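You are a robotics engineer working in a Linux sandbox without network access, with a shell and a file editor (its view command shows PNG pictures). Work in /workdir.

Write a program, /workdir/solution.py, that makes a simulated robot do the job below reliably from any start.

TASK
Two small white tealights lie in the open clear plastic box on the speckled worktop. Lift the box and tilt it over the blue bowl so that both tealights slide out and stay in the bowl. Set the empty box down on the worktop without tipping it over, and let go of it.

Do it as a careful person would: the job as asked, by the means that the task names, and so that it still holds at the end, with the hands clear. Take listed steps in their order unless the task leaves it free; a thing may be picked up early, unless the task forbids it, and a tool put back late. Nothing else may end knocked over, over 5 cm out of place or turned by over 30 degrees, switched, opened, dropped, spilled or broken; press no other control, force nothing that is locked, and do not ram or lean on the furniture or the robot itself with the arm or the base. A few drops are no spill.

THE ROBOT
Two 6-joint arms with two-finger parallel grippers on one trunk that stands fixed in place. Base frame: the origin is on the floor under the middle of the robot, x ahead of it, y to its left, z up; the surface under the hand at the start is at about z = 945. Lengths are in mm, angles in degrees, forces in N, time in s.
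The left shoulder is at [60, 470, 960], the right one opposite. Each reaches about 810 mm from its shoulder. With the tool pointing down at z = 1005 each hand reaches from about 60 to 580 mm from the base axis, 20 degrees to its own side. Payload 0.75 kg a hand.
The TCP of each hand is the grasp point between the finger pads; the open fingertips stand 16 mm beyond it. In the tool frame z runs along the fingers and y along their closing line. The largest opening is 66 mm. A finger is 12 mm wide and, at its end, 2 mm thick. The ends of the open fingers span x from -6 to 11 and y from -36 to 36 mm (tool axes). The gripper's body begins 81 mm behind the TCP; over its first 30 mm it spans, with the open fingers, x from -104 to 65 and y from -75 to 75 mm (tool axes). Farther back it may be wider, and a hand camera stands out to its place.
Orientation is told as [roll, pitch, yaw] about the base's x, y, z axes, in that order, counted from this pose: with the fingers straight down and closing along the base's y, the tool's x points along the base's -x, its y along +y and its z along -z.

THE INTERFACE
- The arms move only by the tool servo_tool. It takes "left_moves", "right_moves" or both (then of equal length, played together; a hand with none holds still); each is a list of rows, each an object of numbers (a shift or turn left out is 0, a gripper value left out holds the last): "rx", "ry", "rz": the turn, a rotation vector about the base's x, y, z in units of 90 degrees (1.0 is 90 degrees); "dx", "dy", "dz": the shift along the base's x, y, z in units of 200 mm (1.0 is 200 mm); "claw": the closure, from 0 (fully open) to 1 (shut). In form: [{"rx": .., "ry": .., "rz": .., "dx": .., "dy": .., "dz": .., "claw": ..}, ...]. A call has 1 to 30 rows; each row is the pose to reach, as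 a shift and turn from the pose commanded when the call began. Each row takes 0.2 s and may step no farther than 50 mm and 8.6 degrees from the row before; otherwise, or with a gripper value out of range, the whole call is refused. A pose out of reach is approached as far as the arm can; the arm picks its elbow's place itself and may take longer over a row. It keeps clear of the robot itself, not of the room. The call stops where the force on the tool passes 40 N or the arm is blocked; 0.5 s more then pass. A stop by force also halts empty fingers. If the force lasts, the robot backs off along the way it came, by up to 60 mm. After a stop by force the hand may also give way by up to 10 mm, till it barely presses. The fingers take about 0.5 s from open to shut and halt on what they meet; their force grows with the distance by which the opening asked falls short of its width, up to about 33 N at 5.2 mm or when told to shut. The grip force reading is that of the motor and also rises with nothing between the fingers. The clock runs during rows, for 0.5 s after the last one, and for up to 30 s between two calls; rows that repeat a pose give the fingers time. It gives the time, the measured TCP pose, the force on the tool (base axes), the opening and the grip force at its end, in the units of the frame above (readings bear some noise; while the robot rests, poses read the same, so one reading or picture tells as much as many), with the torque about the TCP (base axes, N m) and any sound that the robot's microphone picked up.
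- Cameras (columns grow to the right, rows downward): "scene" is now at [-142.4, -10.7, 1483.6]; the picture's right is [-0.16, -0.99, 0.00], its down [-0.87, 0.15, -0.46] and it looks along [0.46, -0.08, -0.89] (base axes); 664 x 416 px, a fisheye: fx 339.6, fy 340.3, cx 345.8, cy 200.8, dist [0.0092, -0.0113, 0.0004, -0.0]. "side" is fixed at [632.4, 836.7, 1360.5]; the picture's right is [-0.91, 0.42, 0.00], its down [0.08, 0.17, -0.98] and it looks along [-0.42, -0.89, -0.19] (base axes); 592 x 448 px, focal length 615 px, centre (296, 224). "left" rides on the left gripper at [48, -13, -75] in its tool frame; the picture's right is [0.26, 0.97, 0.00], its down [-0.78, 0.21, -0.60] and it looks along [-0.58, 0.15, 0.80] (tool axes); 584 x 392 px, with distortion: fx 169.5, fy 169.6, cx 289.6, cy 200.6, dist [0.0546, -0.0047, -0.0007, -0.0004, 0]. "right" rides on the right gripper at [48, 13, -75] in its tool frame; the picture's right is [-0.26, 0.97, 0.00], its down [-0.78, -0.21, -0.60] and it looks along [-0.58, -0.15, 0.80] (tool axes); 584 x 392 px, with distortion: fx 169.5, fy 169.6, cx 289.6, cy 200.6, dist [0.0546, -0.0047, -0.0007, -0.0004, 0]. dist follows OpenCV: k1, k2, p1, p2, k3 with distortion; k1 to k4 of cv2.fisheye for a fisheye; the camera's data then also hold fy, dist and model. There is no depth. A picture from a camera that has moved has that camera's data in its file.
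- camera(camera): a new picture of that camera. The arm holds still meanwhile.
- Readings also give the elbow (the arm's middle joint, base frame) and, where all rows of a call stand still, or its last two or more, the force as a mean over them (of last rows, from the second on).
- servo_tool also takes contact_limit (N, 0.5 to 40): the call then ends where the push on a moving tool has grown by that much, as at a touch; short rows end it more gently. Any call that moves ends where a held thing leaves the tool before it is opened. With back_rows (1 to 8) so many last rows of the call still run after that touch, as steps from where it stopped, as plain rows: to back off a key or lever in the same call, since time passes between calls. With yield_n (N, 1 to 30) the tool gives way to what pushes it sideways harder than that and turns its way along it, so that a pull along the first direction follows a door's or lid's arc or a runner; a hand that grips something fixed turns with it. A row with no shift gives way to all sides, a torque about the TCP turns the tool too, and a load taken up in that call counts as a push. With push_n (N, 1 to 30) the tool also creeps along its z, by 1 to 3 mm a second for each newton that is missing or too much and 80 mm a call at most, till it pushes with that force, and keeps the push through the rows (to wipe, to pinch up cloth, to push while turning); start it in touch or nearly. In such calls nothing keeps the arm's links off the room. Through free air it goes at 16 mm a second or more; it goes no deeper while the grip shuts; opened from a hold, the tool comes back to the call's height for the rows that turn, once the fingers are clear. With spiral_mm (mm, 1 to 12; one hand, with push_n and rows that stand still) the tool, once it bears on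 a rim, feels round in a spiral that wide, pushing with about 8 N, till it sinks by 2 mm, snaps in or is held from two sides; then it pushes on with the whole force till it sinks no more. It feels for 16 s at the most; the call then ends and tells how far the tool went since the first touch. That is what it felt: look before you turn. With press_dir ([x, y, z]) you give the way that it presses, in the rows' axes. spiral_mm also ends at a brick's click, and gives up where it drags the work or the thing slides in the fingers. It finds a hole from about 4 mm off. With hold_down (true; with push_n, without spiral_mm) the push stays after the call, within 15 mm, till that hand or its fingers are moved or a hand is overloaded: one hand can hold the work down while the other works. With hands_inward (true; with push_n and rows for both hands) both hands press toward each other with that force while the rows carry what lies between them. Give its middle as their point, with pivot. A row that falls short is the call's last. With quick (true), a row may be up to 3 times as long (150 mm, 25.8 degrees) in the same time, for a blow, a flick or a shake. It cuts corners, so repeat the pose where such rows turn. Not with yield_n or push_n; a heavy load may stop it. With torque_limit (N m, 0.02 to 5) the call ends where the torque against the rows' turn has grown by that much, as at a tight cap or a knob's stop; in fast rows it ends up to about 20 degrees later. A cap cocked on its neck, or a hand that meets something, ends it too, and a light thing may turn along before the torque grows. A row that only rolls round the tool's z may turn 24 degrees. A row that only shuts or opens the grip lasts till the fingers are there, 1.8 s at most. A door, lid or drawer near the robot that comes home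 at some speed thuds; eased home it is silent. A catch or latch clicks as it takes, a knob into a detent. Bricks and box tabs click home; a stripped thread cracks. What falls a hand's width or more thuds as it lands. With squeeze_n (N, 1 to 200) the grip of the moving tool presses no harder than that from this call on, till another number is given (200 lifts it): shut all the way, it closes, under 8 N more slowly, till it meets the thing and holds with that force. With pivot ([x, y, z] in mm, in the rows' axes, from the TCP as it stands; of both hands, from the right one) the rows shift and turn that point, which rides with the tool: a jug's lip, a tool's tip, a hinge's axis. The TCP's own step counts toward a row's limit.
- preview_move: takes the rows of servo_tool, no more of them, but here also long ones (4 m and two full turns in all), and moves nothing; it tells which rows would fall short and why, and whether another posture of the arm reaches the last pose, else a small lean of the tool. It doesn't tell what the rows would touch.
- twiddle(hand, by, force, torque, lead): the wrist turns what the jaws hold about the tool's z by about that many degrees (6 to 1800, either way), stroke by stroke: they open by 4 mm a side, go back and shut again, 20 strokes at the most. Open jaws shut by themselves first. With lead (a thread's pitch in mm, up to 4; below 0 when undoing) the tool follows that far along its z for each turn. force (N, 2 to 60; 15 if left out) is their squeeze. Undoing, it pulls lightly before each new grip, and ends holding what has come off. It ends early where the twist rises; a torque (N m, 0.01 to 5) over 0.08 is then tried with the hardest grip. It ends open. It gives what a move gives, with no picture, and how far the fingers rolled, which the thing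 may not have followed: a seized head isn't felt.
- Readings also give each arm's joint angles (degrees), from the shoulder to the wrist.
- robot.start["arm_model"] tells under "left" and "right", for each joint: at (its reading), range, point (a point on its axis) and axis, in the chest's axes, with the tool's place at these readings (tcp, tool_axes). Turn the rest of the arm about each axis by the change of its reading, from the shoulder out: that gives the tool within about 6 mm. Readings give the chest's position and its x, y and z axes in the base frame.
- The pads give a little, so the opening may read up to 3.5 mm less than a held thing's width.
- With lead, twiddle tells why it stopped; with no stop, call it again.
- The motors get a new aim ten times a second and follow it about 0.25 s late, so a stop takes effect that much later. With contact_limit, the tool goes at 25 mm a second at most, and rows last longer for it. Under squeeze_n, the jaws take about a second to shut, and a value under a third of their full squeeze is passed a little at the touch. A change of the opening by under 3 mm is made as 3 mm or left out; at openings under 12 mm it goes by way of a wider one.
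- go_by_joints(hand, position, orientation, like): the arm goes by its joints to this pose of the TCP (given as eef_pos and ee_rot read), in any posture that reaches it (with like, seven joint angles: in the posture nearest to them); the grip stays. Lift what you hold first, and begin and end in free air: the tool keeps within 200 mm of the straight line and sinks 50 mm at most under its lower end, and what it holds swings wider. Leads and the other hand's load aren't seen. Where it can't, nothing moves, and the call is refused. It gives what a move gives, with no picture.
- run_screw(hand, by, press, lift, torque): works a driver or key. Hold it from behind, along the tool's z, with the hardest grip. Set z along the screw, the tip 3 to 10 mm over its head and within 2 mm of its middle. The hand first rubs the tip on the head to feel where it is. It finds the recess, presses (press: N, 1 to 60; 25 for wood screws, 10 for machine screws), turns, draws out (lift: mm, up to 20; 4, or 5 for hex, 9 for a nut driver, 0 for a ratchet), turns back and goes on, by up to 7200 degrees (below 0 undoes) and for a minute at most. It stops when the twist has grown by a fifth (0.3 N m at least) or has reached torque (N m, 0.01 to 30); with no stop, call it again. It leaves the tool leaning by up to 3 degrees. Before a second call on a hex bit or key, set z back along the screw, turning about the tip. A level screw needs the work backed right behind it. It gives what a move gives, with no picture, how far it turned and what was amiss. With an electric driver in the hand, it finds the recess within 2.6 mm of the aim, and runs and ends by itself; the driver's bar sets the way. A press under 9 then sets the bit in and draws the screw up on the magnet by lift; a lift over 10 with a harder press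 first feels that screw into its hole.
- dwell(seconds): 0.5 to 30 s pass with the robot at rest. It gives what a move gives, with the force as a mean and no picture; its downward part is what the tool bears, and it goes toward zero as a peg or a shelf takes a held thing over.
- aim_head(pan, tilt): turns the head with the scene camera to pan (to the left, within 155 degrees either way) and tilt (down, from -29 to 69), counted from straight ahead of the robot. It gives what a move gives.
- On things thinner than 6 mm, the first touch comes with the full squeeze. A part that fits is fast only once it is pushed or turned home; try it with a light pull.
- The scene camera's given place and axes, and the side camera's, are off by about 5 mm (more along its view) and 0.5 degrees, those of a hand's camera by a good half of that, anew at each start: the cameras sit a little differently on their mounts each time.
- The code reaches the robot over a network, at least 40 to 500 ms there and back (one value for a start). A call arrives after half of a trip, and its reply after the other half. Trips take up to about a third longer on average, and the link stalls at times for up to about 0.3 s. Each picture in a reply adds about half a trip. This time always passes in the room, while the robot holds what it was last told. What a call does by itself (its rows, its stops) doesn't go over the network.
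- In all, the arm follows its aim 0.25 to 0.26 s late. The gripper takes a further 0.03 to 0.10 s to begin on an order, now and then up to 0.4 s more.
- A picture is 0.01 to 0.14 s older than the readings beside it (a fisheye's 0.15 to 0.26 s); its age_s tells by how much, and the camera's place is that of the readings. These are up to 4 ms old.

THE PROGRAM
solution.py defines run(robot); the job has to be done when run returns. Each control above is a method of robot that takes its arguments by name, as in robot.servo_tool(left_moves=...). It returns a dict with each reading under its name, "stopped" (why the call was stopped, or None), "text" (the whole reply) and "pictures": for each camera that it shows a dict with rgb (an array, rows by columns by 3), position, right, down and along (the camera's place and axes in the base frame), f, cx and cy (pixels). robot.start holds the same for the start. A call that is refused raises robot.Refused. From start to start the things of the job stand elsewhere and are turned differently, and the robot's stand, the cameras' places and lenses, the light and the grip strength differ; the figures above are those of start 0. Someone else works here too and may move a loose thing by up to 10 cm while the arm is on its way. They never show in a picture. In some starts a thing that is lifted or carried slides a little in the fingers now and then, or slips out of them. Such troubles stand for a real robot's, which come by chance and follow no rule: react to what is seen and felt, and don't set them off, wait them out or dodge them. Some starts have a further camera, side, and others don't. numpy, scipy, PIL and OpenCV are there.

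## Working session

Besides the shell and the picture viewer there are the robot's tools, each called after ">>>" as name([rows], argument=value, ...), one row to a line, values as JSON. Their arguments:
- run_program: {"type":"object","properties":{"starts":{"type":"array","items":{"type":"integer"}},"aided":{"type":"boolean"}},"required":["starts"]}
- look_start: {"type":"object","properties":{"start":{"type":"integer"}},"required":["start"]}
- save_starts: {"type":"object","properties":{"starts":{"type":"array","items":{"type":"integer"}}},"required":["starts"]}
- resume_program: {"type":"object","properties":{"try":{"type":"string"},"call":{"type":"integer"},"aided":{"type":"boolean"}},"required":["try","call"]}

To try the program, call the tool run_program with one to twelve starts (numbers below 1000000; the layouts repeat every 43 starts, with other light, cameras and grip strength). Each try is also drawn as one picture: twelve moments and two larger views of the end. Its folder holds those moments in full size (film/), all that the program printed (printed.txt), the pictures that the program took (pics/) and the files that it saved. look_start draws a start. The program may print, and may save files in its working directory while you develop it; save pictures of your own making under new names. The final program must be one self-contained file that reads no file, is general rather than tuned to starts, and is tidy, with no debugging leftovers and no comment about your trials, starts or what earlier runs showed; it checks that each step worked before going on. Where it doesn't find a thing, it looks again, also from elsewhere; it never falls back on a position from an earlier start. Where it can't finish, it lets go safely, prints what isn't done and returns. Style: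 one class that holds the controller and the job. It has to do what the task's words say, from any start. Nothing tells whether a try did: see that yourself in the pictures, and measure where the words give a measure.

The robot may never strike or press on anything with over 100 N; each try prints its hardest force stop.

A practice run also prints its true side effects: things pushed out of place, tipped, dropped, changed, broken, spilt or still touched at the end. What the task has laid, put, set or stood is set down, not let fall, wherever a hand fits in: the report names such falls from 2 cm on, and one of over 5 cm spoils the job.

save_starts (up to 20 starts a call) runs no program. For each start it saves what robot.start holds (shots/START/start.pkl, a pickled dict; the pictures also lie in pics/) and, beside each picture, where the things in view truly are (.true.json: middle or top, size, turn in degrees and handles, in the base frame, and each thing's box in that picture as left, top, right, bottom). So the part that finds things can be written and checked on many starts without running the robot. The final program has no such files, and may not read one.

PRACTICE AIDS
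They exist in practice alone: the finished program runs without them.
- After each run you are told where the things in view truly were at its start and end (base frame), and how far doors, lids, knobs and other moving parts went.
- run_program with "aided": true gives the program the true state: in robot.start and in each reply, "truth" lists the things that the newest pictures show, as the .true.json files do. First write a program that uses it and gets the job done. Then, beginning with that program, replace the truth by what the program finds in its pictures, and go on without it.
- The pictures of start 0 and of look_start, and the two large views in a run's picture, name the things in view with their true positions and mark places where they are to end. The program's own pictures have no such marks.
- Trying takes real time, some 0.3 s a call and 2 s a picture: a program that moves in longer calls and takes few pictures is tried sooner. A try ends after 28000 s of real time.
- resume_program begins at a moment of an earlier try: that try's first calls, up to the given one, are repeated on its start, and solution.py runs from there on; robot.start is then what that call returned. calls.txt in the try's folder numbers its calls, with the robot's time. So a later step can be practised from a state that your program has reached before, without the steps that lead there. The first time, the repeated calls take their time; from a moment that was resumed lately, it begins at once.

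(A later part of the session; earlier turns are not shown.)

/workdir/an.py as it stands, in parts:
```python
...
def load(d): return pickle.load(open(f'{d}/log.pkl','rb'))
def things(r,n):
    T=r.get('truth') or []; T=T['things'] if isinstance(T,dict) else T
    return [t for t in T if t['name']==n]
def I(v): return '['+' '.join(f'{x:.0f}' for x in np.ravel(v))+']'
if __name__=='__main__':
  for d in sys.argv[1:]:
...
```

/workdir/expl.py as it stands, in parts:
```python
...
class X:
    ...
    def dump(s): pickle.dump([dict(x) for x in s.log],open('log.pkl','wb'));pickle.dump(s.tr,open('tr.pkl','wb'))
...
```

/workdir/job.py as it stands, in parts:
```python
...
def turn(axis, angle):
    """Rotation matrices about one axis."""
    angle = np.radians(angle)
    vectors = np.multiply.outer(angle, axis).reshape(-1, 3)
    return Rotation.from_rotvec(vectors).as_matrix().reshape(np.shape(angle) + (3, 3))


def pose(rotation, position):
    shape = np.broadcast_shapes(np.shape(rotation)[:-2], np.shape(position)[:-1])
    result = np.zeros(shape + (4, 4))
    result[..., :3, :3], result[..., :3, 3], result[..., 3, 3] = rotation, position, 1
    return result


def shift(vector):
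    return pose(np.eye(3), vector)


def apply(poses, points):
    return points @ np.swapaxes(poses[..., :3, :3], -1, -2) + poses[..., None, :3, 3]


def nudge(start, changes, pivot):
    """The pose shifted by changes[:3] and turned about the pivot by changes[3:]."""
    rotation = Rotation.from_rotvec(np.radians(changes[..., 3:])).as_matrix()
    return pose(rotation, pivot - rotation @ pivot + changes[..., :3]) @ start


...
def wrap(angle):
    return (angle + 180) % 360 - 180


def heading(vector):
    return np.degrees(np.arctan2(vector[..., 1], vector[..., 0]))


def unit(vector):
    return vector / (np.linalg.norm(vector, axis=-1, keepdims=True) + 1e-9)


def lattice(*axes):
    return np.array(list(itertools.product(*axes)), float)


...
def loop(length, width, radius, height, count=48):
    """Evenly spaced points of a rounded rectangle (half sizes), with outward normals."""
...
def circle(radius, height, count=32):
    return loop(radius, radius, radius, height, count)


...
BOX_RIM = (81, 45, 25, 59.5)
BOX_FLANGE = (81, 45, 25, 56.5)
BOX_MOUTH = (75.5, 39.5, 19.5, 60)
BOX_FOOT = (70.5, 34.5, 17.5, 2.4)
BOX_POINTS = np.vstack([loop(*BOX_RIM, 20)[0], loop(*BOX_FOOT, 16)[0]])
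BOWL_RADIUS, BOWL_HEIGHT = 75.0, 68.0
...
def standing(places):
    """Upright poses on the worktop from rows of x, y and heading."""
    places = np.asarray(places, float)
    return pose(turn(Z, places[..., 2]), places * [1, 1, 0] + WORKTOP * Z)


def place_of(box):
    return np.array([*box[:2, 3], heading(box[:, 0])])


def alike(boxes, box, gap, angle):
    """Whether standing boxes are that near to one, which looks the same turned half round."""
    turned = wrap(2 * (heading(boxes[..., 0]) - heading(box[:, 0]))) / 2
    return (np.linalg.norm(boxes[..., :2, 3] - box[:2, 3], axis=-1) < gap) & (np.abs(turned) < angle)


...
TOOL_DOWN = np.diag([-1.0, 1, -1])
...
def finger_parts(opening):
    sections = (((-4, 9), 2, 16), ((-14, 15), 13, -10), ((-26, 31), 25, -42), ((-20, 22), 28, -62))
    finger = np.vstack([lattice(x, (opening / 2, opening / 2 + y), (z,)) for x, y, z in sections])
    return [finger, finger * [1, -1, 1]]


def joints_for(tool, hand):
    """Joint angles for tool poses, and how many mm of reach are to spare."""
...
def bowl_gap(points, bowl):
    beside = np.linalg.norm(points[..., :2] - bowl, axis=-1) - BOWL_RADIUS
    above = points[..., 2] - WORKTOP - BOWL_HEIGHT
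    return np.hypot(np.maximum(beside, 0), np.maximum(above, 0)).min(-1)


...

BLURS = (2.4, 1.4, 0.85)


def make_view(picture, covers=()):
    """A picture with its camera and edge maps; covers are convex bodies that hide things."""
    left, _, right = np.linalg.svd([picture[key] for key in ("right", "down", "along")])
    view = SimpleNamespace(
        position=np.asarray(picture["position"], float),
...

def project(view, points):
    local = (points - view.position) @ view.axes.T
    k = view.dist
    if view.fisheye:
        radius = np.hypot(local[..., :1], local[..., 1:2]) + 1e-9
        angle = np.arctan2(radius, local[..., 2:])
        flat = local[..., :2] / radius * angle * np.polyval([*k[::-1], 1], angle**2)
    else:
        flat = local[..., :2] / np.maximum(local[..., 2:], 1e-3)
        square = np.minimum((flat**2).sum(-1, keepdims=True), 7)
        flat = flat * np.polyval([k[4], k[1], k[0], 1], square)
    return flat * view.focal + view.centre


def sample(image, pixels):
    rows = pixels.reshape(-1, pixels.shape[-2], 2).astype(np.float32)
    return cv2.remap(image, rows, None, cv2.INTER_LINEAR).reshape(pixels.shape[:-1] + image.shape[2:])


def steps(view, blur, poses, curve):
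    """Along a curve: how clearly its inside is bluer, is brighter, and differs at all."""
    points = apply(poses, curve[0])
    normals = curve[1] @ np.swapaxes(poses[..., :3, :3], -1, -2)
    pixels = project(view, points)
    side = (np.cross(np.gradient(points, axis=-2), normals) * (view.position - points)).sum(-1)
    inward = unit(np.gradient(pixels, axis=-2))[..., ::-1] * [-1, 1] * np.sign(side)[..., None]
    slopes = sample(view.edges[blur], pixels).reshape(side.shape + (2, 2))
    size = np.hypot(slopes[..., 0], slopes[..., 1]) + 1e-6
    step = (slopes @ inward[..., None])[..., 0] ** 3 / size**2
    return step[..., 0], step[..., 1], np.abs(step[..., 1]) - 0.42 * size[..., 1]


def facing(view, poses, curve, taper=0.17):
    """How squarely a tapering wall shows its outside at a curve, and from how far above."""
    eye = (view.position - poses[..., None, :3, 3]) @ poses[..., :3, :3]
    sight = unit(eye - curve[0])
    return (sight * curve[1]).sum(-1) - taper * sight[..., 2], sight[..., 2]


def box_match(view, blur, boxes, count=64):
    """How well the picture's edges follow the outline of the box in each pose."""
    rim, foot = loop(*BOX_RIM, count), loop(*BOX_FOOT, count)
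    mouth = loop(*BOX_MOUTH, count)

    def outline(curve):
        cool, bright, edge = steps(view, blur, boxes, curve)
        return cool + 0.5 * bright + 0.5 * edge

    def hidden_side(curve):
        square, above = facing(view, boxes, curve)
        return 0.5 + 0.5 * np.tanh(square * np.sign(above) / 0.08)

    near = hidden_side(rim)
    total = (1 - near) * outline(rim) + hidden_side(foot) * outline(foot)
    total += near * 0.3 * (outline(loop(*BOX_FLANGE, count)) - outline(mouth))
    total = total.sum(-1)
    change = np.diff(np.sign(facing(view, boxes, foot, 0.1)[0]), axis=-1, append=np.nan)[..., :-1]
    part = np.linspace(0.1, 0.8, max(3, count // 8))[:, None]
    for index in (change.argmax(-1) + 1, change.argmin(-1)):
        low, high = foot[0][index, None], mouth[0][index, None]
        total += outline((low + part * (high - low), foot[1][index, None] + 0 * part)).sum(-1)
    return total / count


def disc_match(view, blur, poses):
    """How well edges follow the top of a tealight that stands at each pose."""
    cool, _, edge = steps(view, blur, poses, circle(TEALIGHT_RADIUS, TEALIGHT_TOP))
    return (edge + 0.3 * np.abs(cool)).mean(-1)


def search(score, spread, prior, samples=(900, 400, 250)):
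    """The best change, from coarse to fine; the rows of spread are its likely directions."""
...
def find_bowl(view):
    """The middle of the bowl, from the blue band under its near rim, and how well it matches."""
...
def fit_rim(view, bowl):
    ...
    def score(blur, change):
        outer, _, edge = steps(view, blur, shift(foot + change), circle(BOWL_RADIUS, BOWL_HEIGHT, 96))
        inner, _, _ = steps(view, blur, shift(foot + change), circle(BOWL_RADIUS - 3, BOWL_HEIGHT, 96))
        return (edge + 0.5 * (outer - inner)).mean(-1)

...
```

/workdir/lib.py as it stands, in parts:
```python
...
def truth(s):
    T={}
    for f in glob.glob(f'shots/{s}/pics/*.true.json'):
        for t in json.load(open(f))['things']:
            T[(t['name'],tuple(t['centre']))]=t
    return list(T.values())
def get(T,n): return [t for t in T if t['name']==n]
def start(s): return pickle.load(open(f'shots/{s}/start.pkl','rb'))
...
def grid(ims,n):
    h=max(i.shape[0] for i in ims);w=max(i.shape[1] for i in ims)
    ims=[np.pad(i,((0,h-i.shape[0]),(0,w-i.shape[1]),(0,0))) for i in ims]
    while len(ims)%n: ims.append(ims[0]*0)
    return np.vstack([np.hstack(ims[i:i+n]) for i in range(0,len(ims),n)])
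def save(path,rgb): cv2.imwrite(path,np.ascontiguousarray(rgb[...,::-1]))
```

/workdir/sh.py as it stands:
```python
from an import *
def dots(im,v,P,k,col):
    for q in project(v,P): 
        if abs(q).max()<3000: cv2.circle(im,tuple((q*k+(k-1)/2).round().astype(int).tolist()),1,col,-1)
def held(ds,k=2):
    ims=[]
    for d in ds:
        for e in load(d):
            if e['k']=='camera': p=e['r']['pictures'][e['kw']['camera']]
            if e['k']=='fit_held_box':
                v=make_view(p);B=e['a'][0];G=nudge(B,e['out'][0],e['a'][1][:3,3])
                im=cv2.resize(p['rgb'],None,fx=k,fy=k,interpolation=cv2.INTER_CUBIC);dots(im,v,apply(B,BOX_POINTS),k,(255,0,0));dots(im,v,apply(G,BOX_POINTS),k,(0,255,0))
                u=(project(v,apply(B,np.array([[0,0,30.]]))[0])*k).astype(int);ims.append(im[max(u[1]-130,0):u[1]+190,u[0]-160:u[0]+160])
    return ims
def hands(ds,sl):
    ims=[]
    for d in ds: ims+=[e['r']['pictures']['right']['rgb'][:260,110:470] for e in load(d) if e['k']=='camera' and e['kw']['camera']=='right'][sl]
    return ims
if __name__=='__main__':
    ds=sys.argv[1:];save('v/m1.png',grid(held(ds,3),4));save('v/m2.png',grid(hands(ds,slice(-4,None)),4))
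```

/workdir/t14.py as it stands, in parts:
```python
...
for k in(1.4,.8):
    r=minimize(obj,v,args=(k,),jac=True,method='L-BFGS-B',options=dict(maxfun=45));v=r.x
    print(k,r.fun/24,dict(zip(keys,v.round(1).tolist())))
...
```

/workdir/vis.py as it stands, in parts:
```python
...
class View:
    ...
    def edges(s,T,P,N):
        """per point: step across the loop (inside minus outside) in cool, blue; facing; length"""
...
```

```bash
cd /workdir && cat > t30.py <<'EOF'
from an import *
import collections
D=collections.defaultdict(list)
for d in sorted(glob.glob('runs/011_*')):
    for e in load(d):
        if e['k']=='servo_tool':
            r=e['r'];h='left' if 'left_moves' in e['kw'] else 'right';w=[x for x in e['who'] if x not in('run','work','servo','drive','follow','swing','empty_box')]
            rot=Rotation.from_euler("xyz", r[h + "_ee_rot"], degrees=True);T=pose(rot.as_matrix() @ TOOL_DOWN, r[h + "_eef_pos"])
            D['/'.join(w[-3:])].append((np.linalg.norm(r[h+'_force']),r[h+'_force'],joints_for(T,h)[1]))
for k,v in D.items():
    m=max(v,key=lambda x:x[0]);print(k,len(v),f'med {np.median([x[0] for x in v]):.0f} max {m[0]:.0f}',I(m[1]),f'spare {m[2]:.0f}')
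EOF
python t30.py; cat > t31.py <<'EOF'
from an import *
from sh import dots
ims=[]
for d,ks in (('runs/011_start180',(0,1,2,3,4,5)),('runs/011_start195',(0,3))):
    L=load(d);E=[]
    for e in L:
        if e['k']=='camera' and e['kw']['camera']!='scene': p=e['r']['pictures'][e['kw']['camera']]
        if e['k']=='fit_standing_box': E.append((p,e))
    for k in ks:
        p,e=E[k];v=make_view(p);G=nudge(e['a'][0],e['out'][0],e['a'][1]);K=2
        im=cv2.resize(p['rgb'],None,fx=K,fy=K,interpolation=cv2.INTER_CUBIC);dots(im,v,apply(G,BOX_POINTS),K,(0,255,0))
        u=(project(v,apply(G,np.array([[0,0,30.]]))[0])*K).astype(int);y=max(u[1]-170,0);ims.append(im[y:y+340,u[0]-170:u[0]+170]);print(d,k,I(e['out'][0]),round(e['out'][1],2))
save('v/m1.png',grid(ims,4))
EOF
python t31.py
```

```text
hand_sees/view_from_above/reach_out 29 med 24 max 28 [-18 17 -13] spare 29
hand_sees/view_from_above/park 29 med 8 max 16 [11 -1 11] spare 140
take/reach_out 23 med 23 max 27 [-9 -24 -8] spare 34
take 41 med 21 max 31 [-20 -22 -6] spare 31
take/set_fingers 30 med 12 max 30 [-19 -23 -1] spare 30
take/move_box 28 med 12 max 36 [14 32 11] spare 21
put/move_box 49 med 23 max 33 [-19 -22 -14] spare 29
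put/withdraw/set_fingers 30 med 9 max 30 [-18 -21 -13] spare 32
put/withdraw 15 med 25 max 31 [-18 -21 -12] spare 33
put/withdraw/park 17 med 6 max 12 [-6 1 -10] spare 141
pour/move_box 12 med 19 max 26 [22 14 6] spare 77
pour/tilt_to/move_box 64 med 13 max 33 [-23 -19 -14] spare 24
put/tilt_to/move_box 12 med 20 max 25 [21 10 7] spare 86
count_poured/view_from_above/reach_out 12 med 25 max 27 [-22 -8 -13] spare 30
count_poured/view_from_above/park 12 med 9 max 15 [12 0 9] spare 142
recover/withdraw/set_fingers 2 med 14 max 21 [-11 -14 -11] spare 68
recover/withdraw 1 med 19 max 19 [-10 -12 -11] spare 70
recover/withdraw/park 1 med 12 max 12 [10 0 7] spare 140
runs/011_start180 0 [-6 1 3 -2 -2 -2] 1.53
runs/011_start180 1 [-4 2 6 3 1 -2] 1.28
runs/011_start180 2 [4 2 -3 -3 -2 -5] 1.33
runs/011_start180 3 [-1 4 2 3 -0 -2] 1.69
runs/011_start180 4 [4 6 1 3 1 -1] 1.07
runs/011_start180 5 [67 -41 -9 5 8 -4] 1.3
runs/011_start195 0 [-13 -5 -3 3 -2 4] 1.49
runs/011_start195 3 [-5 -6 -4 6 1 3] 1.1
```

View /workdir/v/m1.png

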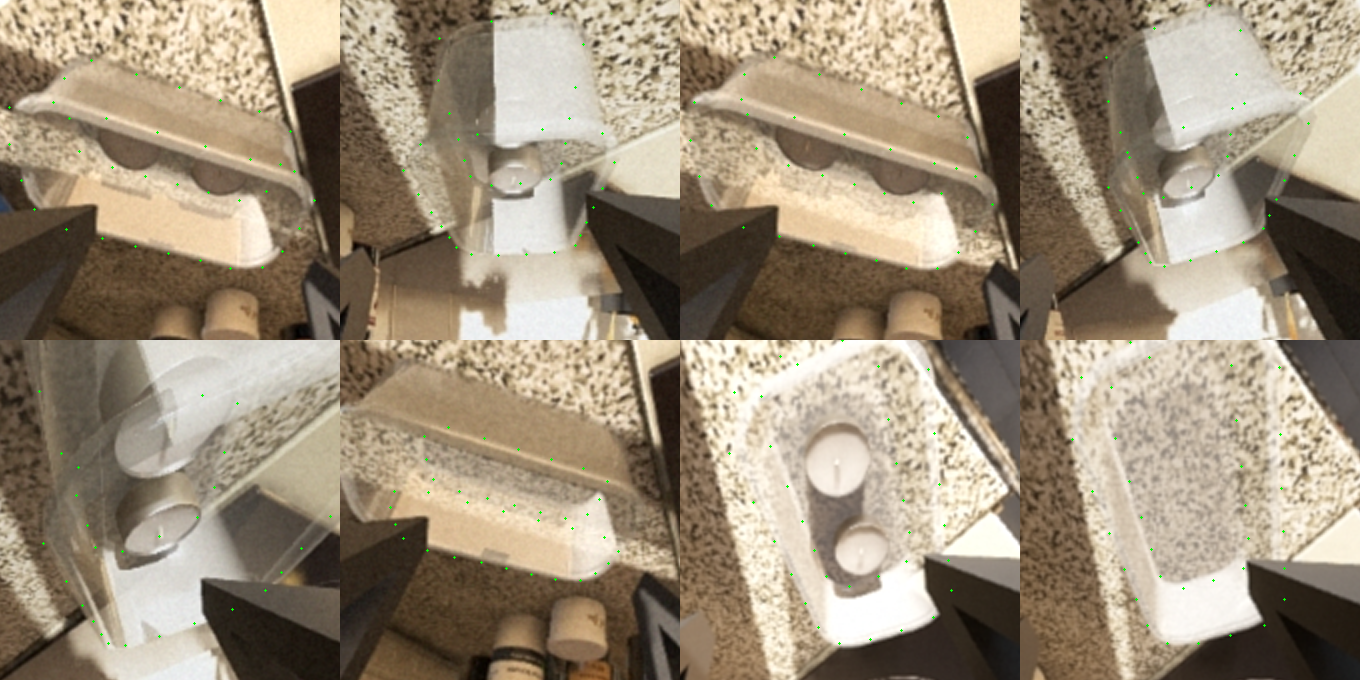

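```bash
cd /workdir && cat > t32.py <<'EOF'
from an import *
R=[]
for d in sorted(glob.glob('runs/0[01][0189]_*')):
    if not glob.glob(d+'/log.pkl'): continue
    for e in load(d):
        if e['k']=='servo_tool':
            r=e['r'];h='left' if 'left_moves' in e['kw'] else 'right'
            rot=Rotation.from_euler("xyz", r[h + "_ee_rot"], degrees=True);T=pose(rot.as_matrix() @ TOOL_DOWN, r[h + "_eef_pos"])
            R.append((joints_for(T,h)[1],np.linalg.norm(r[h+'_force']),bool(r['stopped'])))
R=np.array(R)
for a,b in zip((0,10,15,20,25,30,35,45,60,90),(10,15,20,25,30,35,45,60,90,300)):
    m=(R[:,0]>=a)&(R[:,0]<b)
    if m.any(): print(a,b,m.sum(),np.percentile(R[m,1],[50,90,100]),R[m,2].sum())
EOF
python t32.py; python -c "
from an import *
L=load('runs/011_start191')
for e in L:
    if e['k']=='servo_tool' and np.linalg.norm(e['r']['right_force'])>35: print(e['r']['text'][:900])
"
```

```text
10 15 6 [32. 34. 35.] 0.0
15 20 7 [13. 31. 32.] 0.0
20 25 28 [25. 32. 36.] 0.0
25 30 66 [25. 31. 33.] 0.0
30 35 165 [22. 30. 34.] 0.0
35 45 154 [22. 29. 34.] 0.0
45 60 154 [19. 27. 30.] 0.0
60 90 117 [17. 24. 28.] 0.0
90 300 183 [12. 20. 22.] 0.0
time_s: 43.8
left_eef_pos: [297.3, 471.7, 1163.8]
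left_ee_rot: [0.4, -0.8, 0.4]
left_force: [2.3, 0.0, 0.7]
left_wrist_torque: [0.03, -0.06, 0.03]
left_opening: 66.0
left_finger_force: 0.0
left_joint angles: [-0.1, -20.2, 0.0, 90.5, -0.4, 109.0, 0.2]
left_elbow: [12.0, 470.0, 1262.1]
right_eef_pos: [398.2, -19.4, 1095.7]
right_ee_rot: [11.7, -39.0, -24.0]
right_force: [13.8, 31.5, 10.9]
right_wrist_torque: [-0.26, 0.33, -0.13]
right_opening: 4.2
right_finger_force: 33.1
right_joint angles: [65.7, 34.1, 0.0, 41.9, -37.9, 89.1, 80.9]
right_elbow: [149.9, -271.9, 1175.0]
right joints allow a turn about the tool's z of: [90.0, -250.0]
chest position: [0.1, 0.0, 960.1]
chest axes: [[1.0, 0.0, 0.0], [0.0, 1.0, 0.0], [0.0, 0.0, 1.0]]
head pan, tilt: [-7.9, 42.0]
```

```bash
cd /workdir && cat > ds.py <<'EOF'
# builds the picture set: (kind, name, picture, covers, true box, pivot, error guess, tealights?)
from an import *
from lib import truth,get,start
S=[]
def tool_of(r,h): return pose(Rotation.from_euler("xyz", r[h + "_ee_rot"], degrees=True).as_matrix() @ TOOL_DOWN, r[h + "_eef_pos"])
def head(name,p,b,w):
    v=make_view(p);W,s=find_bowl(v);off=W-w['centre'][:2] if w else np.zeros(2)
    place=np.array([*(b['centre'][:2]+off*[.85,.9]),b['yaw']])
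    c,s=search(lambda blur,c: box_match(v,max(blur,.85) if blur<2 else 1.4,standing(place+c)),np.diag([3.,3,1.]),0.04,(60,60,60))
    S.append(dict(kind='head',name=name,p=p,covers=[],box=standing(place+c),bowl=W,score=s,c=c))
for s in range(60):
    T=truth(s);head(f's{s}',start(s)['pictures']['scene'],get(T,'food box')[0],get(T,'cereal bowl')[0])
for d in sorted(glob.glob('runs/0*_*')):
    if not glob.glob(d+'/log.pkl') or d<'runs/008': continue
    n=0;full=True;seen=[]
    for e in load(d):
        k=e['k']
        if k in('servo_tool','dwell','start'): last=e['r']
        if k=='tealight_in_box': full=False
        if k=='camera':
            cam=e['kw']['camera'];r=e['r'];p=r['pictures'][cam];b=things(r,'food box')
            if cam=='scene' and e['who'][-2]=='survey' and b:
                key=(tuple(b[0]['centre']),tuple(np.round(p['along'],1)))
                if key not in seen: seen.append(key);n+=1;head(f'{d[5:]}.{n}',p,b[0],(things(r,'cereal bowl')+[None])[0])
        if k=='fit_standing_box' and b and abs(b[0]['centre'][2]-975)<2:
            T=tool_of(last,cam);covers=[apply(T,part) for part in finger_parts(last[cam+'_opening'])]
            tb=standing([*b[0]['centre'][:2],b[0]['yaw']]);G=nudge(e['a'][0],e['out'][0],e['a'][1])
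            if abs(wrap(heading(tb[:,0])-heading(G[:,0])))>90: tb=tb@pose(turn(Z,180),np.zeros(3))
            tcp=T[:3,3];R=G[:3,:3]@tb[:3,:3].T;err=np.r_[G[:3,3]-(tcp+R@(tb[:3,3]-tcp)),np.degrees(Rotation.from_matrix(R).as_rotvec())]
            n+=1;near=np.linalg.norm(np.asarray(p['position'])-tb[:3,3])<225
            S.append(dict(kind='near' if near else 'far',name=f'{d[5:]}.{n}',p=p,covers=covers,box=G,true=tb,tcp=tcp,err=err,full=full,score=e['out'][1],who=e['who'][-1]))
pickle.dump(S,open('ds.pkl','wb'))
for k in('head','far','near'):
    A=[s for s in S if s['kind']==k];print(k,len(A),np.round(np.percentile([s['score'] for s in A],[0,10,50,100]),2).tolist())
    if k!='head': print(np.round(np.mean([s['err'] for s in A],0),1).tolist(),np.round(np.std([s['err'] for s in A],0),1).tolist())
for s in S:
    if s['kind']=='head' and (s['score']<1.2 or np.abs(s['c']).max()>6): print(s['name'],round(s['score'],2),I(s['c']))
    if s['kind']!='head' and (s['score']<1.2 or np.abs(s['err']/[8,8,6,3,3,3]).max()>2.6): print(s['kind'],s['name'],round(s['score'],2),I(s['err']))
EOF
export OMP_NUM_THREADS=1; python ds.py
```

```text
head 117 [0.7, 1.62, 1.96, 2.2]
far 62 [1.1, 1.51, 1.91, 2.34]
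[6.8, -1.8, 2.4, 0.5, 0.3, -0.4] [22.8, 9.1, 15.1, 2.1, 2.7, 2.0]
near 44 [0.97, 1.22, 1.58, 2.02]
[0.1, -0.6, -1.3, 0.2, -0.2, -0.0] [4.1, 5.0, 4.6, 1.8, 1.9, 1.8]
009_start117.4 0.73 [-2 -0 -0]
009_start117.5 0.7 [-2 -1 -0]
009_start117.6 0.71 [-1 0 -0]
near 009_start124.6 1.19 [1 4 -4 -0 -1 -0]
near 009_start124.8 1.17 [2 4 -5 0 -0 -0]
near 009_start124.10 1.13 [2 4 -6 1 0 0]
near 010_start124.6 0.97 [-1 -1 -2 0 1 -2]
010_start142.5 1.09 [-1 1 -0]
010_start142.6 1.19 [-1 2 -0]
far 011_start176.2 2.29 [22 3 14 1 4 -2]
far 011_start176.6 1.74 [26 7 7 -0 3 -3]
far 011_start180.4 1.33 [34 15 -26 -3 -2 -5]
near 011_start180.6 1.07 [6 2 1 3 1 -1]
far 011_start180.8 1.3 [111 -41 49 5 8 -4]
far 011_start180.9 1.31 [125 -40 63 6 10 -6]
far 011_start192.2 2.26 [22 -0 15 3 -1 -3]
far 011_start192.6 1.71 [27 1 13 3 -0 -3]
far 011_start195.2 1.49 [13 -4 -27 3 -2 3]
far 011_start195.6 1.1 [10 -6 -41 6 1 1]
far 011_start197.2 2.01 [-7 -13 25 3 -2 1]
far 011_start197.6 1.51 [32 -14 43 4 3 -1]
far 011_start201.2 2.16 [22 9 2 -0 -1 -3]
```

```bash
cd /workdir && sed -i "s/b=things(r,'food box')$/b=things(r,'food box');at=last/; s/T=tool_of(last,cam)/T=tool_of(at,cam)/; s/finger_parts(last\[cam/finger_parts(at[cam/" ds.py && python - <<'EOF'
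s=open('/workdir/ds.py').read()
s=s.replace("if k=='camera':\n            cam=e['kw']['camera'];r=e['r'];p=r['pictures'][cam];b=things(r,'food box');at=last\n            if cam=='scene' and e['who'][-2]=='survey' and b:\n                key=(tuple(b[0]['centre']),tuple(np.round(p['along'],1)))\n                if key not in seen: seen.append(key);n+=1;head(f'{d[5:]}.{n}',p,b[0],(things(r,'cereal bowl')+[None])[0])",
"if k=='camera':\n            r=e['r'];c0=e['kw']['camera'];p0=r['pictures'][c0];b0=things(r,'food box')\n            if c0!='scene': cam,p,b,at=c0,p0,b0,last\n            if c0=='scene' and e['who'][-2]=='survey' and b0:\n                key=(tuple(b0[0]['centre']),tuple(np.round(p0['along'],1)))\n                if key not in seen: seen.append(key);n+=1;head(f'{d[5:]}.{n}',p0,b0[0],(things(r,'cereal bowl')+[None])[0])")
open('/workdir/ds.py','w').write(s)
EOF
export OMP_NUM_THREADS=1; python ds.py
```

```text
head 117 [0.7, 1.62, 1.96, 2.2]
far 62 [1.1, 1.51, 1.91, 2.34]
[2.3, -2.3, 0.3, 0.5, 0.3, -0.4] [13.4, 9.2, 4.9, 2.1, 2.7, 2.0]
near 44 [0.97, 1.22, 1.58, 2.02]
[0.1, -0.6, -1.3, 0.2, -0.2, -0.0] [4.1, 5.0, 4.6, 1.8, 1.9, 1.8]
009_start117.4 0.73 [-2 -0 -0]
009_start117.5 0.7 [-2 -1 -0]
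009_start117.6 0.71 [-1 0 -0]
near 009_start124.6 1.19 [1 4 -4 -0 -1 -0]
near 009_start124.8 1.17 [2 4 -5 0 -0 -0]
near 009_start124.10 1.13 [2 4 -6 1 0 0]
near 010_start124.6 0.97 [-1 -1 -2 0 1 -2]
010_start142.5 1.09 [-1 1 -0]
010_start142.6 1.19 [-1 2 -0]
near 011_start180.6 1.07 [6 2 1 3 1 -1]
far 011_start180.8 1.3 [68 -45 -10 5 8 -4]
far 011_start180.9 1.31 [72 -45 -6 6 10 -6]
far 011_start195.6 1.1 [3 -2 -4 6 1 1]
```

```bash
cd /workdir && cat > tr.py <<'EOF'
from an import *
import job
from scipy.optimize import minimize
from scipy.ndimage import uniform_filter1d
def mkview(p,covers):
    v=make_view(p,covers);g=np.log(v.rgb[...,1]+8)
    grain=np.abs(cv2.GaussianBlur(g,(0,0),0.7)-cv2.GaussianBlur(g,(0,0),2.0))
    grain=cv2.medianBlur(np.clip(grain*1000,0,255).astype(np.uint8),7).astype(np.float32)
    for blur in BLURS:
        ch=np.log(cv2.GaussianBlur(grain,(0,0),blur+1)+6)
        slope=np.dstack([cv2.Sobel(ch,-1,1,0),cv2.Sobel(ch,-1,0,1)])*(blur+1)/8
        v.edges[blur]=np.dstack([v.edges[blur],slope/np.sqrt((slope**2).sum(-1,keepdims=True)+.2**2)*v.open[...,None]])
    return v
CH=('cool','bright','edge','grain','run','coolrun','lin','coollin')
def cues(view,blur,poses,curve,closed=True):
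    points=apply(poses,curve[0]);normals=curve[1]@np.swapaxes(poses[...,:3,:3],-1,-2);pixels=project(view,points)
    side=(np.cross(np.gradient(points,axis=-2),normals)*(view.position-points)).sum(-1)
    inward=unit(np.gradient(pixels,axis=-2))[...,::-1]*[-1,1]*np.sign(side)[...,None]
    E=view.edges[blur];sl=np.concatenate([sample(np.ascontiguousarray(E[...,:4]),pixels),sample(np.ascontiguousarray(E[...,4:]),pixels)],-1).reshape(side.shape+(3,2))
    size=np.hypot(sl[...,0],sl[...,1])+1e-6;lin=(sl@inward[...,None])[...,0];st=lin**3/size**2
    n=max(3,side.shape[-1]//12) if closed else side.shape[-1]
    run=np.abs(uniform_filter1d(st[...,:2],n,axis=-2,mode='wrap'))
    return np.stack([st[...,0],st[...,1],np.abs(st[...,1])-.42*size[...,1],lin[...,2],run[...,1],run[...,0],lin[...,1],lin[...,0]],-1)
GR=('rimfar','rimnear','flangenear','mouthnear','mouthfar','footnear','footfar','sides')
def feats(view,blur,boxes,count=64):
    rim,foot,mouth=loop(*BOX_RIM,count),loop(*BOX_FOOT,count),loop(*BOX_MOUTH,count)
    def hid(curve):
        sq,ab=facing(view,boxes,curve);return (0.5+0.5*np.tanh(sq*np.sign(ab)/0.08))[...,None]
    near,nf=hid(rim),hid(foot);r,m,f,fl=(cues(view,blur,boxes,c) for c in(rim,mouth,foot,loop(*BOX_FLANGE,count)))
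    F=[((1-near)*r).sum(-2),(near*r).sum(-2),(near*fl).sum(-2),(near*m).sum(-2),((1-near)*m).sum(-2),(nf*f).sum(-2),((1-nf)*f).sum(-2)]
    change=np.diff(np.sign(facing(view,boxes,foot,0.1)[0]),axis=-1,append=np.nan)[...,:-1]
    part=np.linspace(0.1,0.8,max(3,count//8))[:,None];s=0
    for index in(change.argmax(-1)+1,change.argmin(-1)):
        low,high=foot[0][index,None],mouth[0][index,None]
        s=s+cues(view,blur,boxes,(low+part*(high-low),foot[1][index,None]+0*part),False).sum(-2)
    return (np.stack(F+[s],-2)/count).reshape(boxes.shape[:-2]+(-1,))
W0=np.zeros((8,8));b=np.array([1,.5,.5]);W0[0,:3]=W0[5,:3]=W0[7,:3]=b;W0[2,:3]=.3*b;W0[3,:3]=-.3*b;W0=W0.ravel()
def pix(v,B): return project(v,apply(B,BOX_POINTS))
def dist(v,B,T):
    a=pix(v,B);return np.minimum(*[np.linalg.norm(a-pix(v,t),axis=-1).mean(-1) for t in(T,T@pose(turn(Z,180),np.zeros(3)))])/np.ptp(pix(v,T),axis=0).max()*170
def mine(s,w,seed):
    """poses: the true one, refitted, and strong wrong ones"""
    v=mkview(s['p'],s['covers']);rng=np.random.default_rng(seed);T=s['box'];sc=lambda blur,B,n=64: feats(v,blur,B,n)@w;N=[]
    if s['kind']=='head':
        pl=place_of(T);c,_=search(lambda b,c: sc(min(b,1.4),standing(pl+c)),np.diag([1.5,1.5,1]),0.03,(36,36,36));P=standing(pl+c)
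        places=lattice(range(280,721,12),range(-340,261,12),range(0,180,15))+rng.uniform(0,12,3);places=places[bowl_gap(apply(standing(places),BOX_POINTS),s['bowl'])>0]
        r=np.concatenate([sc(2.4,standing(q),24) for q in np.array_split(places,12)]);SP=standing(places);r[alike(SP,P,15,12)]=-9
        for _ in range(8):
            q=places[r.argmax()];r[alike(SP,standing(q),25,20)]=-9;N.append(standing(q));c,_=search(lambda b,c: sc(b,standing(q+c)),np.diag([5.,5,6]),0.01,(36,36,36));N.append(standing(q+c))
        N+=list(standing(pl+rng.normal(size=(30,3))*[9,9,8]))
    else:
        tcp=s['tcp'];c,_=search(lambda b,c: sc(min(b,1.4),nudge(T,c,T[:3,3])),np.diag([1.,1,1,.7,.7,.5]),0.02,(48,48,48));P=nudge(T,c,T[:3,3])
        for k in range(6):
            a=rng.uniform(0,6.3);B=shift(np.r_[np.array([np.cos(a),np.sin(a)])*rng.uniform(25,90),0])@T@pose(turn(Z,rng.normal()*10),np.zeros(3))
            c,_=search(lambda b,c: sc(b,nudge(B,c,tcp)),np.diag([11.,10,7,3,3,3] if s['kind']=='far' else [5.,5,5,2,2,2]),0.004,(120,72,48));N.append(nudge(B,c,tcp))
        N+=list(nudge(P,rng.normal(size=(30,6))*[4,4,4,2,2,2],tcp))
    B=np.array([P]+N);return dict(B=B,d=dist(v,B,P),F=np.array([feats(v,b,B) for b in BLURS]))
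if __name__=='__main__':
    S=pickle.load(open('ds.pkl','rb'));rnd,part=int(sys.argv[1]),int(sys.argv[2]);w=np.load(f'w{rnd}.npy') if rnd else W0
    pickle.dump({i:mine(S[i],w,rnd*1000+i) for i in range(part,len(S),2)},open(f'mined{rnd}_{part}.pkl','wb'))
EOF
python - <<'EOF'
from an import *
S=pickle.load(open('ds.pkl','rb'));D={s['name']:s for s in S}
for n in('011_start180.8','011_start180.9'):
    s=D[n];v=make_view(s['p'],s['covers']);g=D['011_start180.4']['err']
    c,sc=search(lambda b,c: box_match(v,min(b,1.4),nudge(s['true'],g+c,s['tcp'])),np.diag([3.,3,3,1,1,1]),0.02);s['box']=nudge(s['true'],g+c,s['tcp']);print(I(g),I(c),sc)
pickle.dump(S,open('ds.pkl','wb'))
EOF
export OMP_NUM_THREADS=1; time (python tr.py 0 0 & python tr.py 0 1; wait)
```

```text
[4 -2 -3 -3 -2 -5] [-1 2 -0 -1 -1 -0] 0.835449133751567
[4 -2 -3 -3 -2 -5] [-1 2 1 0 -0 -0] 0.8059913396650005
real	8m46.073s
user	16m54.796s
sys	0m5.250s
```

```bash
cd /workdir && cat > fitw.py <<'EOF'
from tr import *
S=pickle.load(open('ds.pkl','rb'))
def data(rounds):
    D={}
    for r in rounds:
        for p in(0,1):
            for i,m in pickle.load(open(f'mined{r}_{p}.pkl','rb')).items():
                if i in D: D[i]=dict(F=np.concatenate([m['F'],D[i]['F'][:,1:]],1),d=np.r_[m['d'],D[i]['d'][1:]])
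                else: D[i]=m
    return D
def train(D,idx,mask,l1=0.0,l2=2e-3,A=None):
    n=max(len(D[i]['d']) for i in idx);F=np.zeros((len(idx),3,n,64));M=np.full((len(idx),n),-1e3)
    for k,i in enumerate(idx):
        m=D[i];F[k,:,:len(m['d'])]=m['F']-m['F'][:,:1];M[k,:len(m['d'])]=np.where(m['d']>3.5,np.minimum(m['d']/15,1),-1e3);M[k,0]=0
    A=np.eye(64)[:,mask] if A is None else A;F=F@A;bw=np.array([.5,.7,1])
    def f(w):
        z=(F@w+M[:,None])/.15;mx=z.max(-1,keepdims=True);e=np.exp(z-mx);s=e.sum(-1,keepdims=True);L=.15*(np.log(s)+mx)[...,0]
        val=(L**1.5*bw).mean();g=np.einsum('kbn,kbnf->f',(1.5*L**.5*bw)[...,None]*e/s,F)/L.size
        return val+l2*(w**2).sum()+l1*np.sqrt(w*w+1e-4).sum(),g+2*l2*w+l1*w/np.sqrt(w*w+1e-4)
    return A@minimize(f,np.zeros(A.shape[1]),jac=True,method='L-BFGS-B').x
def report(D,idx,w,tag=''):
    o=tag
    for kind in('head','far','near'):
        I_=[i for i in idx if S[i]['kind']==kind];t=np.array([D[i]['F'][2,0]@w for i in I_]);f=np.array([(D[i]['F'][2]@w)[D[i]['d']>10].max() for i in I_]);u=np.median(t)
        o+=f" | {kind} true {np.min(t)/u:.2f},{np.percentile(t,10)/u:.2f} ({u:.1f}) false {np.percentile(f,90)/u:.2f},{f.max()/u:.2f} gap {(t-f).min()/u:.2f}"
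    print(o)
def show(w):
    print(' '*11,*[f'{c:>7}' for c in CH])
    for g,r in zip(GR,w.reshape(8,8)): print(f'{g:11}',*[f'{x:7.2f}' if abs(x)>.03 else ' '*7 for x in r])
if __name__=='__main__':
    R=int(sys.argv[1]);D=data(range(R+1));idx=sorted(D);report(D,idx,W0,'old')
    allm=np.ones(64,bool);w=train(D,idx,allm,l1=2e-3);report(D,idx,w,'all');show(w);np.save(f'w{R+1}.npy',w)
    for name,chs in(('cbe',(0,1,2)),('cbeg',(0,1,2,3)),('cbrg',(0,1,3,4)),('cbr',(0,1,4)),('crg',(0,3,4)),('lin',(3,6,7,2))):
        m=np.zeros((8,8),bool);m[:,chs]=True;report(D,idx,train(D,idx,m.ravel(),l1=2e-3),name)
EOF
export OMP_NUM_THREADS=2; python fitw.py 0
```

```text
old | head true 0.36,0.84 (2.0) false 0.68,0.81 gap -0.22 | far true 0.51,0.78 (1.6) false 0.87,0.93 gap -0.32 | near true 0.60,0.78 (1.1) false 1.06,1.15 gap -0.14
all | head true 0.62,0.88 (5.3) false 0.69,0.80 gap 0.09 | far true 0.61,0.79 (4.8) false 0.76,0.85 gap 0.06 | near true 0.64,0.77 (3.5) false 0.86,1.12 gap 0.09
               cool  bright    edge   grain     run coolrun     lin coollin
rimfar         1.04    0.64    0.42            0.54    0.85    0.29    0.65
rimnear        0.23   -0.31    0.12            0.31    0.23   -0.45    0.05
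flangenear     1.08                    0.20    0.04    0.44            1.05
mouthnear     -0.77   -0.61    0.33    0.60    0.48    0.68   -0.71   -0.89
mouthfar      -0.15            0.14   -0.25    0.39                   -0.35
footnear               0.16    0.13   -0.78    0.28    0.31    0.26        
footfar        0.23   -0.20           -0.19            0.16   -0.11    0.27
sides          0.48    0.69    0.54   -0.64    0.65    0.33    0.54    0.53
cbe | head true 0.53,0.84 (4.2) false 0.65,0.82 gap 0.05 | far true 0.53,0.74 (3.9) false 0.76,0.90 gap 0.00 | near true 0.60,0.74 (2.9) false 0.82,1.10 gap 0.06
cbeg | head true 0.56,0.88 (4.2) false 0.66,0.78 gap 0.05 | far true 0.59,0.77 (4.0) false 0.74,0.83 gap 0.07 | near true 0.60,0.75 (2.8) false 0.80,1.06 gap 0.10
cbrg | head true 0.60,0.89 (4.7) false 0.69,0.81 gap 0.08 | far true 0.61,0.79 (4.4) false 0.75,0.84 gap 0.05 | near true 0.60,0.76 (3.2) false 0.83,1.06 gap 0.09
cbr | head true 0.57,0.85 (4.8) false 0.67,0.84 gap 0.08 | far true 0.56,0.75 (4.3) false 0.77,0.89 gap -0.01 | near true 0.60,0.76 (3.2) false 0.84,1.11 gap 0.06
crg | head true 0.61,0.90 (4.6) false 0.70,0.82 gap 0.07 | far true 0.60,0.80 (4.3) false 0.75,0.84 gap 0.05 | near true 0.61,0.77 (3.1) false 0.86,1.05 gap 0.08
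lin | head true 0.59,0.88 (4.3) false 0.68,0.83 gap 0.08 | far true 0.59,0.78 (4.0) false 0.74,0.84 gap 0.08 | near true 0.62,0.77 (2.9) false 0.82,1.10 gap 0.09
```

```bash
cd /workdir && cat > t33.py <<'EOF'
from fitw import *
D=data(range(1));idx=sorted(D)
for name,chs,gs in(('cbeg',(0,1,2,3),range(8)),('cbeg5',(0,1,2,3),(0,2,3,5,7)),('cbeg6',(0,1,2,3),(0,1,2,3,5,7)),('lin5',(7,6,2,3),(0,2,3,5,7)),('lin6',(7,6,2,3),(0,1,2,3,5,7)),('linr6',(7,6,4,3),(0,1,2,3,5,7)),('linrr6',(7,6,4,5,3),(0,1,2,3,5,7))):
    m=np.zeros((8,8),bool);m[np.ix_(list(gs),chs)]=True;w=train(D,idx,m.ravel(),l1=1e-3);report(D,idx,w,name)
    if name in('cbeg6','lin6'): show(w)
EOF
export OMP_NUM_THREADS=2; python t33.py
```

```text
cbeg | head true 0.57,0.88 (4.4) false 0.67,0.79 gap 0.07 | far true 0.59,0.77 (4.1) false 0.73,0.83 gap 0.08 | near true 0.60,0.75 (2.9) false 0.80,1.06 gap 0.09
cbeg5 | head true 0.53,0.87 (4.5) false 0.68,0.77 gap 0.01 | far true 0.62,0.79 (4.0) false 0.78,0.84 gap 0.06 | near true 0.57,0.76 (2.9) false 0.84,1.09 gap 0.03
cbeg6 | head true 0.55,0.87 (4.5) false 0.67,0.77 gap 0.03 | far true 0.60,0.78 (4.0) false 0.77,0.83 gap 0.05 | near true 0.57,0.76 (2.9) false 0.85,1.09 gap 0.04
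               cool  bright    edge   grain     run coolrun     lin coollin
rimfar         1.98    1.44    1.11   -0.05                                
rimnear        0.72   -0.71    0.60    0.10                                
flangenear     1.85    0.12    0.27    0.39                                
mouthnear     -1.70   -1.36    0.95    0.90                                
mouthfar                                                                   
footnear       0.18    0.46    0.60   -1.06                                
footfar                                                                    
sides          1.17    1.28    1.08   -1.01                                
lin5 | head true 0.56,0.87 (4.7) false 0.68,0.82 gap 0.02 | far true 0.64,0.81 (4.1) false 0.77,0.86 gap 0.06 | near true 0.61,0.80 (3.0) false 0.87,1.14 gap 0.05
lin6 | head true 0.57,0.87 (4.7) false 0.68,0.81 gap 0.04 | far true 0.63,0.79 (4.1) false 0.78,0.85 gap 0.05 | near true 0.61,0.80 (2.9) false 0.88,1.14 gap 0.06
               cool  bright    edge   grain     run coolrun     lin coollin
rimfar                         1.46                            1.29    1.84
rimnear                        0.72    0.12                   -0.75    0.57
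flangenear                     0.40    0.41                    0.13    1.88
mouthnear                      1.01    0.93                   -1.36   -1.65
mouthfar                                                                   
footnear                       0.64   -1.10                    0.62    0.04
footfar                                                                    
sides                          1.13   -1.05                    1.14    1.21
linr6 | head true 0.60,0.89 (5.2) false 0.70,0.83 gap 0.04 | far true 0.63,0.78 (4.5) false 0.79,0.86 gap 0.02 | near true 0.62,0.80 (3.3) false 0.89,1.14 gap 0.02
linrr6 | head true 0.61,0.89 (5.6) false 0.71,0.81 gap 0.05 | far true 0.63,0.80 (4.9) false 0.79,0.85 gap 0.02 | near true 0.62,0.80 (3.5) false 0.91,1.15 gap 0.02
```

```bash
cd /workdir && cp job.py job_v2.py && python - <<'EOF'
s=open('job.py').read()
old=s[s.index("    for blur in BLURS:\n        logs"):s.index("def project(view")]
new='''    green = np.log(view.rgb[..., 1] + 8)
    speckle = np.abs(smooth(green, 0.7) - smooth(green, 2))
    speckle = cv2.medianBlur(np.minimum(1000 * speckle, 255).astype(np.uint8), 7).astype(np.float32)
    for blur in BLURS:
        logs = np.log(smooth(view.rgb, blur) + 8)
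        view.cool = logs[..., 2] - logs[..., 0]
        grain = np.log(smooth(speckle, blur + 1) + 6) * (blur + 1) / blur
        maps = []
        for channel, floor in ((view.cool, 0.012), (logs[..., 2], 0.03), (grain, 0.2)):
            slope = np.dstack([cv2.Sobel(channel, -1, 1, 0), cv2.Sobel(channel, -1, 0, 1)]) * blur / 8
            maps.append(slope / np.sqrt((slope**2).sum(-1, keepdims=True) + floor**2))
        view.edges[blur] = np.dstack(maps) * view.open[..., None]
    return view


def smooth(image, blur):
    return cv2.GaussianBlur(image, (0, 0), blur)


'''
s=s.replace(old,new)
old=s[s.index("def steps(view"):s.index("def facing(view")]
new='''def steps(view, blur, poses, curve):
    """Along a curve: how clearly its inside is bluer, brighter, grainier, or differs at all."""
    points = apply(poses, curve[0])
    normals = curve[1] @ np.swapaxes(poses[..., :3, :3], -1, -2)
    pixels = project(view, points)
    side = (np.cross(np.gradient(points, axis=-2), normals) * (view.position - points)).sum(-1)
    inward = unit(np.gradient(pixels, axis=-2))[..., ::-1] * [-1, 1] * np.sign(side)[..., None]
    slopes = np.moveaxis(sample(view.edges[blur], pixels), -1, 0)
    size = np.hypot(slopes[::2], slopes[1::2]) + 1e-6
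    across = slopes[::2] * inward[..., 0] + slopes[1::2] * inward[..., 1]
    step = across * (across / size) ** 2
    return np.array([*step, np.abs(step[1]) - 0.42 * size[1]])


'''
s=s.replace(old,new)
old=s[s.index("def box_match(view"):s.index("def disc_match(view")]
new='''def box_match(view, blur, boxes, count=64):
    """How well the picture's edges follow the outline of the box in each pose."""
    total = 0
    for size, weights in CURVE_WEIGHTS.items():
        curve = loop(*size, count)
        square, above = facing(view, boxes, curve)
        near = 0.5 + 0.5 * np.tanh(square * np.sign(above) / 0.08)
        if_far, if_near = np.tensordot(weights, steps(view, blur, boxes, curve), 1)
        total += (if_far + near * (if_near - if_far)).sum(-1)
    foot, mouth = loop(*BOX_FOOT, count), loop(*BOX_MOUTH, count)
    change = np.diff(np.sign(facing(view, boxes, foot, 0.1)[0]), axis=-1)
    part = np.linspace(0.1, 0.8, max(3, count // 8))[:, None]
    for index in (change.argmax(-1) + 1, change.argmin(-1)):
        low, high = foot[0][index, None], mouth[0][index, None]
        flank = low + part * (high - low), foot[1][index, None] + 0 * part
        total += np.tensordot(FLANK_WEIGHTS, steps(view, blur, boxes, flank), 1).sum(-1)
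    return total / count


'''
s=s.replace(old,new)
s=s.replace('''BLURS = (2.4, 1.4, 0.85)
''','''BLURS = (2.4, 1.4, 0.85)
# What each kind of step counts on the curves of the box: on their far part, on their near part.
CURVE_WEIGHTS = {
    BOX_RIM: ((0, 0, 0, 0), (0, 0, 0, 0)),
}
FLANK_WEIGHTS = (0, 0, 0, 0)
''')
s=s.replace("cool, _, edge = steps(","cool, _, _, edge = steps(").replace("outer, _, edge = steps(","outer, _, _, edge = steps(").replace("inner, _, _ = steps(view, blur, shift(foot + change), circle(BOWL_RADIUS - 3, BOWL_HEIGHT, 96))","inner = steps(view, blur, shift(foot + change), circle(BOWL_RADIUS - 3, BOWL_HEIGHT, 96))[0]")
open('job.py','w').write(s)

s=open('tr.py').read()
a=s.index('def mkview');b=s.index('def pix(')
s=s[:a]+'''mkview=make_view
CH=('cool','bright','grain','edge')
GR=('rimfar','rimnear','flangefar','flangenear','mouthfar','mouthnear','footfar','footnear','sides')
def feats(view,blur,boxes,count=64):
    F=[]
    for size in(BOX_RIM,BOX_FLANGE,BOX_MOUTH,BOX_FOOT):
        curve=loop(*size,count);sq,ab=facing(view,boxes,curve);near=0.5+0.5*np.tanh(sq*np.sign(ab)/0.08);c=steps(view,blur,boxes,curve)
        F+=[((1-near)*c).sum(-1),(near*c).sum(-1)]
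    foot,mouth=loop(*BOX_FOOT,count),loop(*BOX_MOUTH,count)
    change=np.diff(np.sign(facing(view,boxes,foot,0.1)[0]),axis=-1)
    part=np.linspace(0.1,0.8,max(3,count//8))[:,None];s=0
    for index in(change.argmax(-1)+1,change.argmin(-1)):
        low,high=foot[0][index,None],mouth[0][index,None]
        s=s+steps(view,blur,boxes,(low+part*(high-low),foot[1][index,None]+0*part)).sum(-1)
    return np.moveaxis(np.concatenate(F+[s])/count,0,-1)
W0=np.array([[2,1.4,0,1.1],[.7,-.7,.1,.6],[0,0,0,0],[1.85,.1,.4,.3],[0,0,0,0],[-1.7,-1.4,.9,.95],[0,0,0,0],[.2,.45,-1.05,.6],[1.2,1.3,-1,1.1]]).ravel()/2.25
'''+s[b:]
open('tr.py','w').write(s)
s=open('fitw.py').read()
s=s.replace('n,64)','n,36)').replace('np.eye(64)','np.eye(36)').replace('reshape(8,8)','reshape(9,4)')
s=s[:s.index("    allm=")]+"    w=train(D,idx,np.ones(36,bool),l1=1e-3);w*=2/np.median([D[i]['F'][2,0]@w for i in idx if S[i]['kind']=='head']);report(D,idx,w,'all');show(w);np.save(f'w{R+1}.npy',w)\n"
open('fitw.py','w').write(s)
EOF
export OMP_NUM_THREADS=1; rm mined*; time (python tr.py 0 0 & python tr.py 0 1; wait); python fitw.py 0
```

```text
old | head true 0.58,0.86 (2.0) false 0.66,0.76 gap 0.04 | far true 0.59,0.79 (1.8) false 0.84,0.94 gap 0.01 | near true 0.62,0.76 (1.3) false 0.87,1.15 gap 0.06
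all | head true 0.57,0.86 (2.0) false 0.64,0.78 gap 0.04 | far true 0.55,0.77 (1.9) false 0.78,0.89 gap 0.04 | near true 0.58,0.70 (1.3) false 0.78,1.00 gap 0.04
               cool  bright   grain    edge
rimfar         0.62    0.42            0.30
rimnear        0.34   -0.14            0.15
flangefar      0.40    0.20   -0.17    0.23
flangenear     0.74    0.06    0.08    0.04
mouthfar      -0.41    0.05   -0.10    0.28
mouthnear     -0.62   -0.46    0.15    0.40
footfar        0.23   -0.24   -0.25    0.05
footnear       0.18    0.25   -0.30    0.27
sides          0.51    0.59   -0.25    0.44
real	2m26.929s
user	4m41.513s
sys	0m2.210s
```

```bash
cd /workdir && export OMP_NUM_THREADS=1; for r in 1 2; do (python tr.py $r 0 & python tr.py $r 1; wait); python fitw.py $r | head -$((r==1?2:20)); done
```

```text
old | head true 0.58,0.87 (2.0) false 0.67,0.77 gap 0.05 | far true 0.59,0.79 (1.8) false 0.85,0.94 gap -0.08 | near true 0.58,0.73 (1.3) false 0.94,1.15 gap 0.03
all | head true 0.59,0.86 (2.0) false 0.65,0.77 gap 0.04 | far true 0.55,0.78 (1.9) false 0.85,0.88 gap -0.10 | near true 0.59,0.70 (1.3) false 0.94,1.10 gap 0.05
old | head true 0.58,0.87 (2.0) false 0.67,0.77 gap 0.05 | far true 0.59,0.79 (1.8) false 0.86,0.94 gap -0.08 | near true 0.58,0.74 (1.3) false 0.94,1.15 gap 0.01
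all | head true 0.59,0.87 (2.0) false 0.67,0.77 gap 0.05 | far true 0.55,0.78 (1.9) false 0.86,0.89 gap -0.11 | near true 0.60,0.72 (1.3) false 0.94,1.11 gap -0.04
               cool  bright   grain    edge
rimfar         0.61    0.35            0.27
rimnear        0.36   -0.17            0.18
flangefar      0.40    0.14   -0.21    0.19
flangenear     0.73    0.07    0.11    0.09
mouthfar      -0.42    0.08   -0.11    0.35
mouthnear     -0.62   -0.53    0.25    0.45
footfar        0.28   -0.26   -0.21    0.11
footnear       0.20    0.26   -0.34    0.27
sides          0.52    0.59   -0.28    0.45
```

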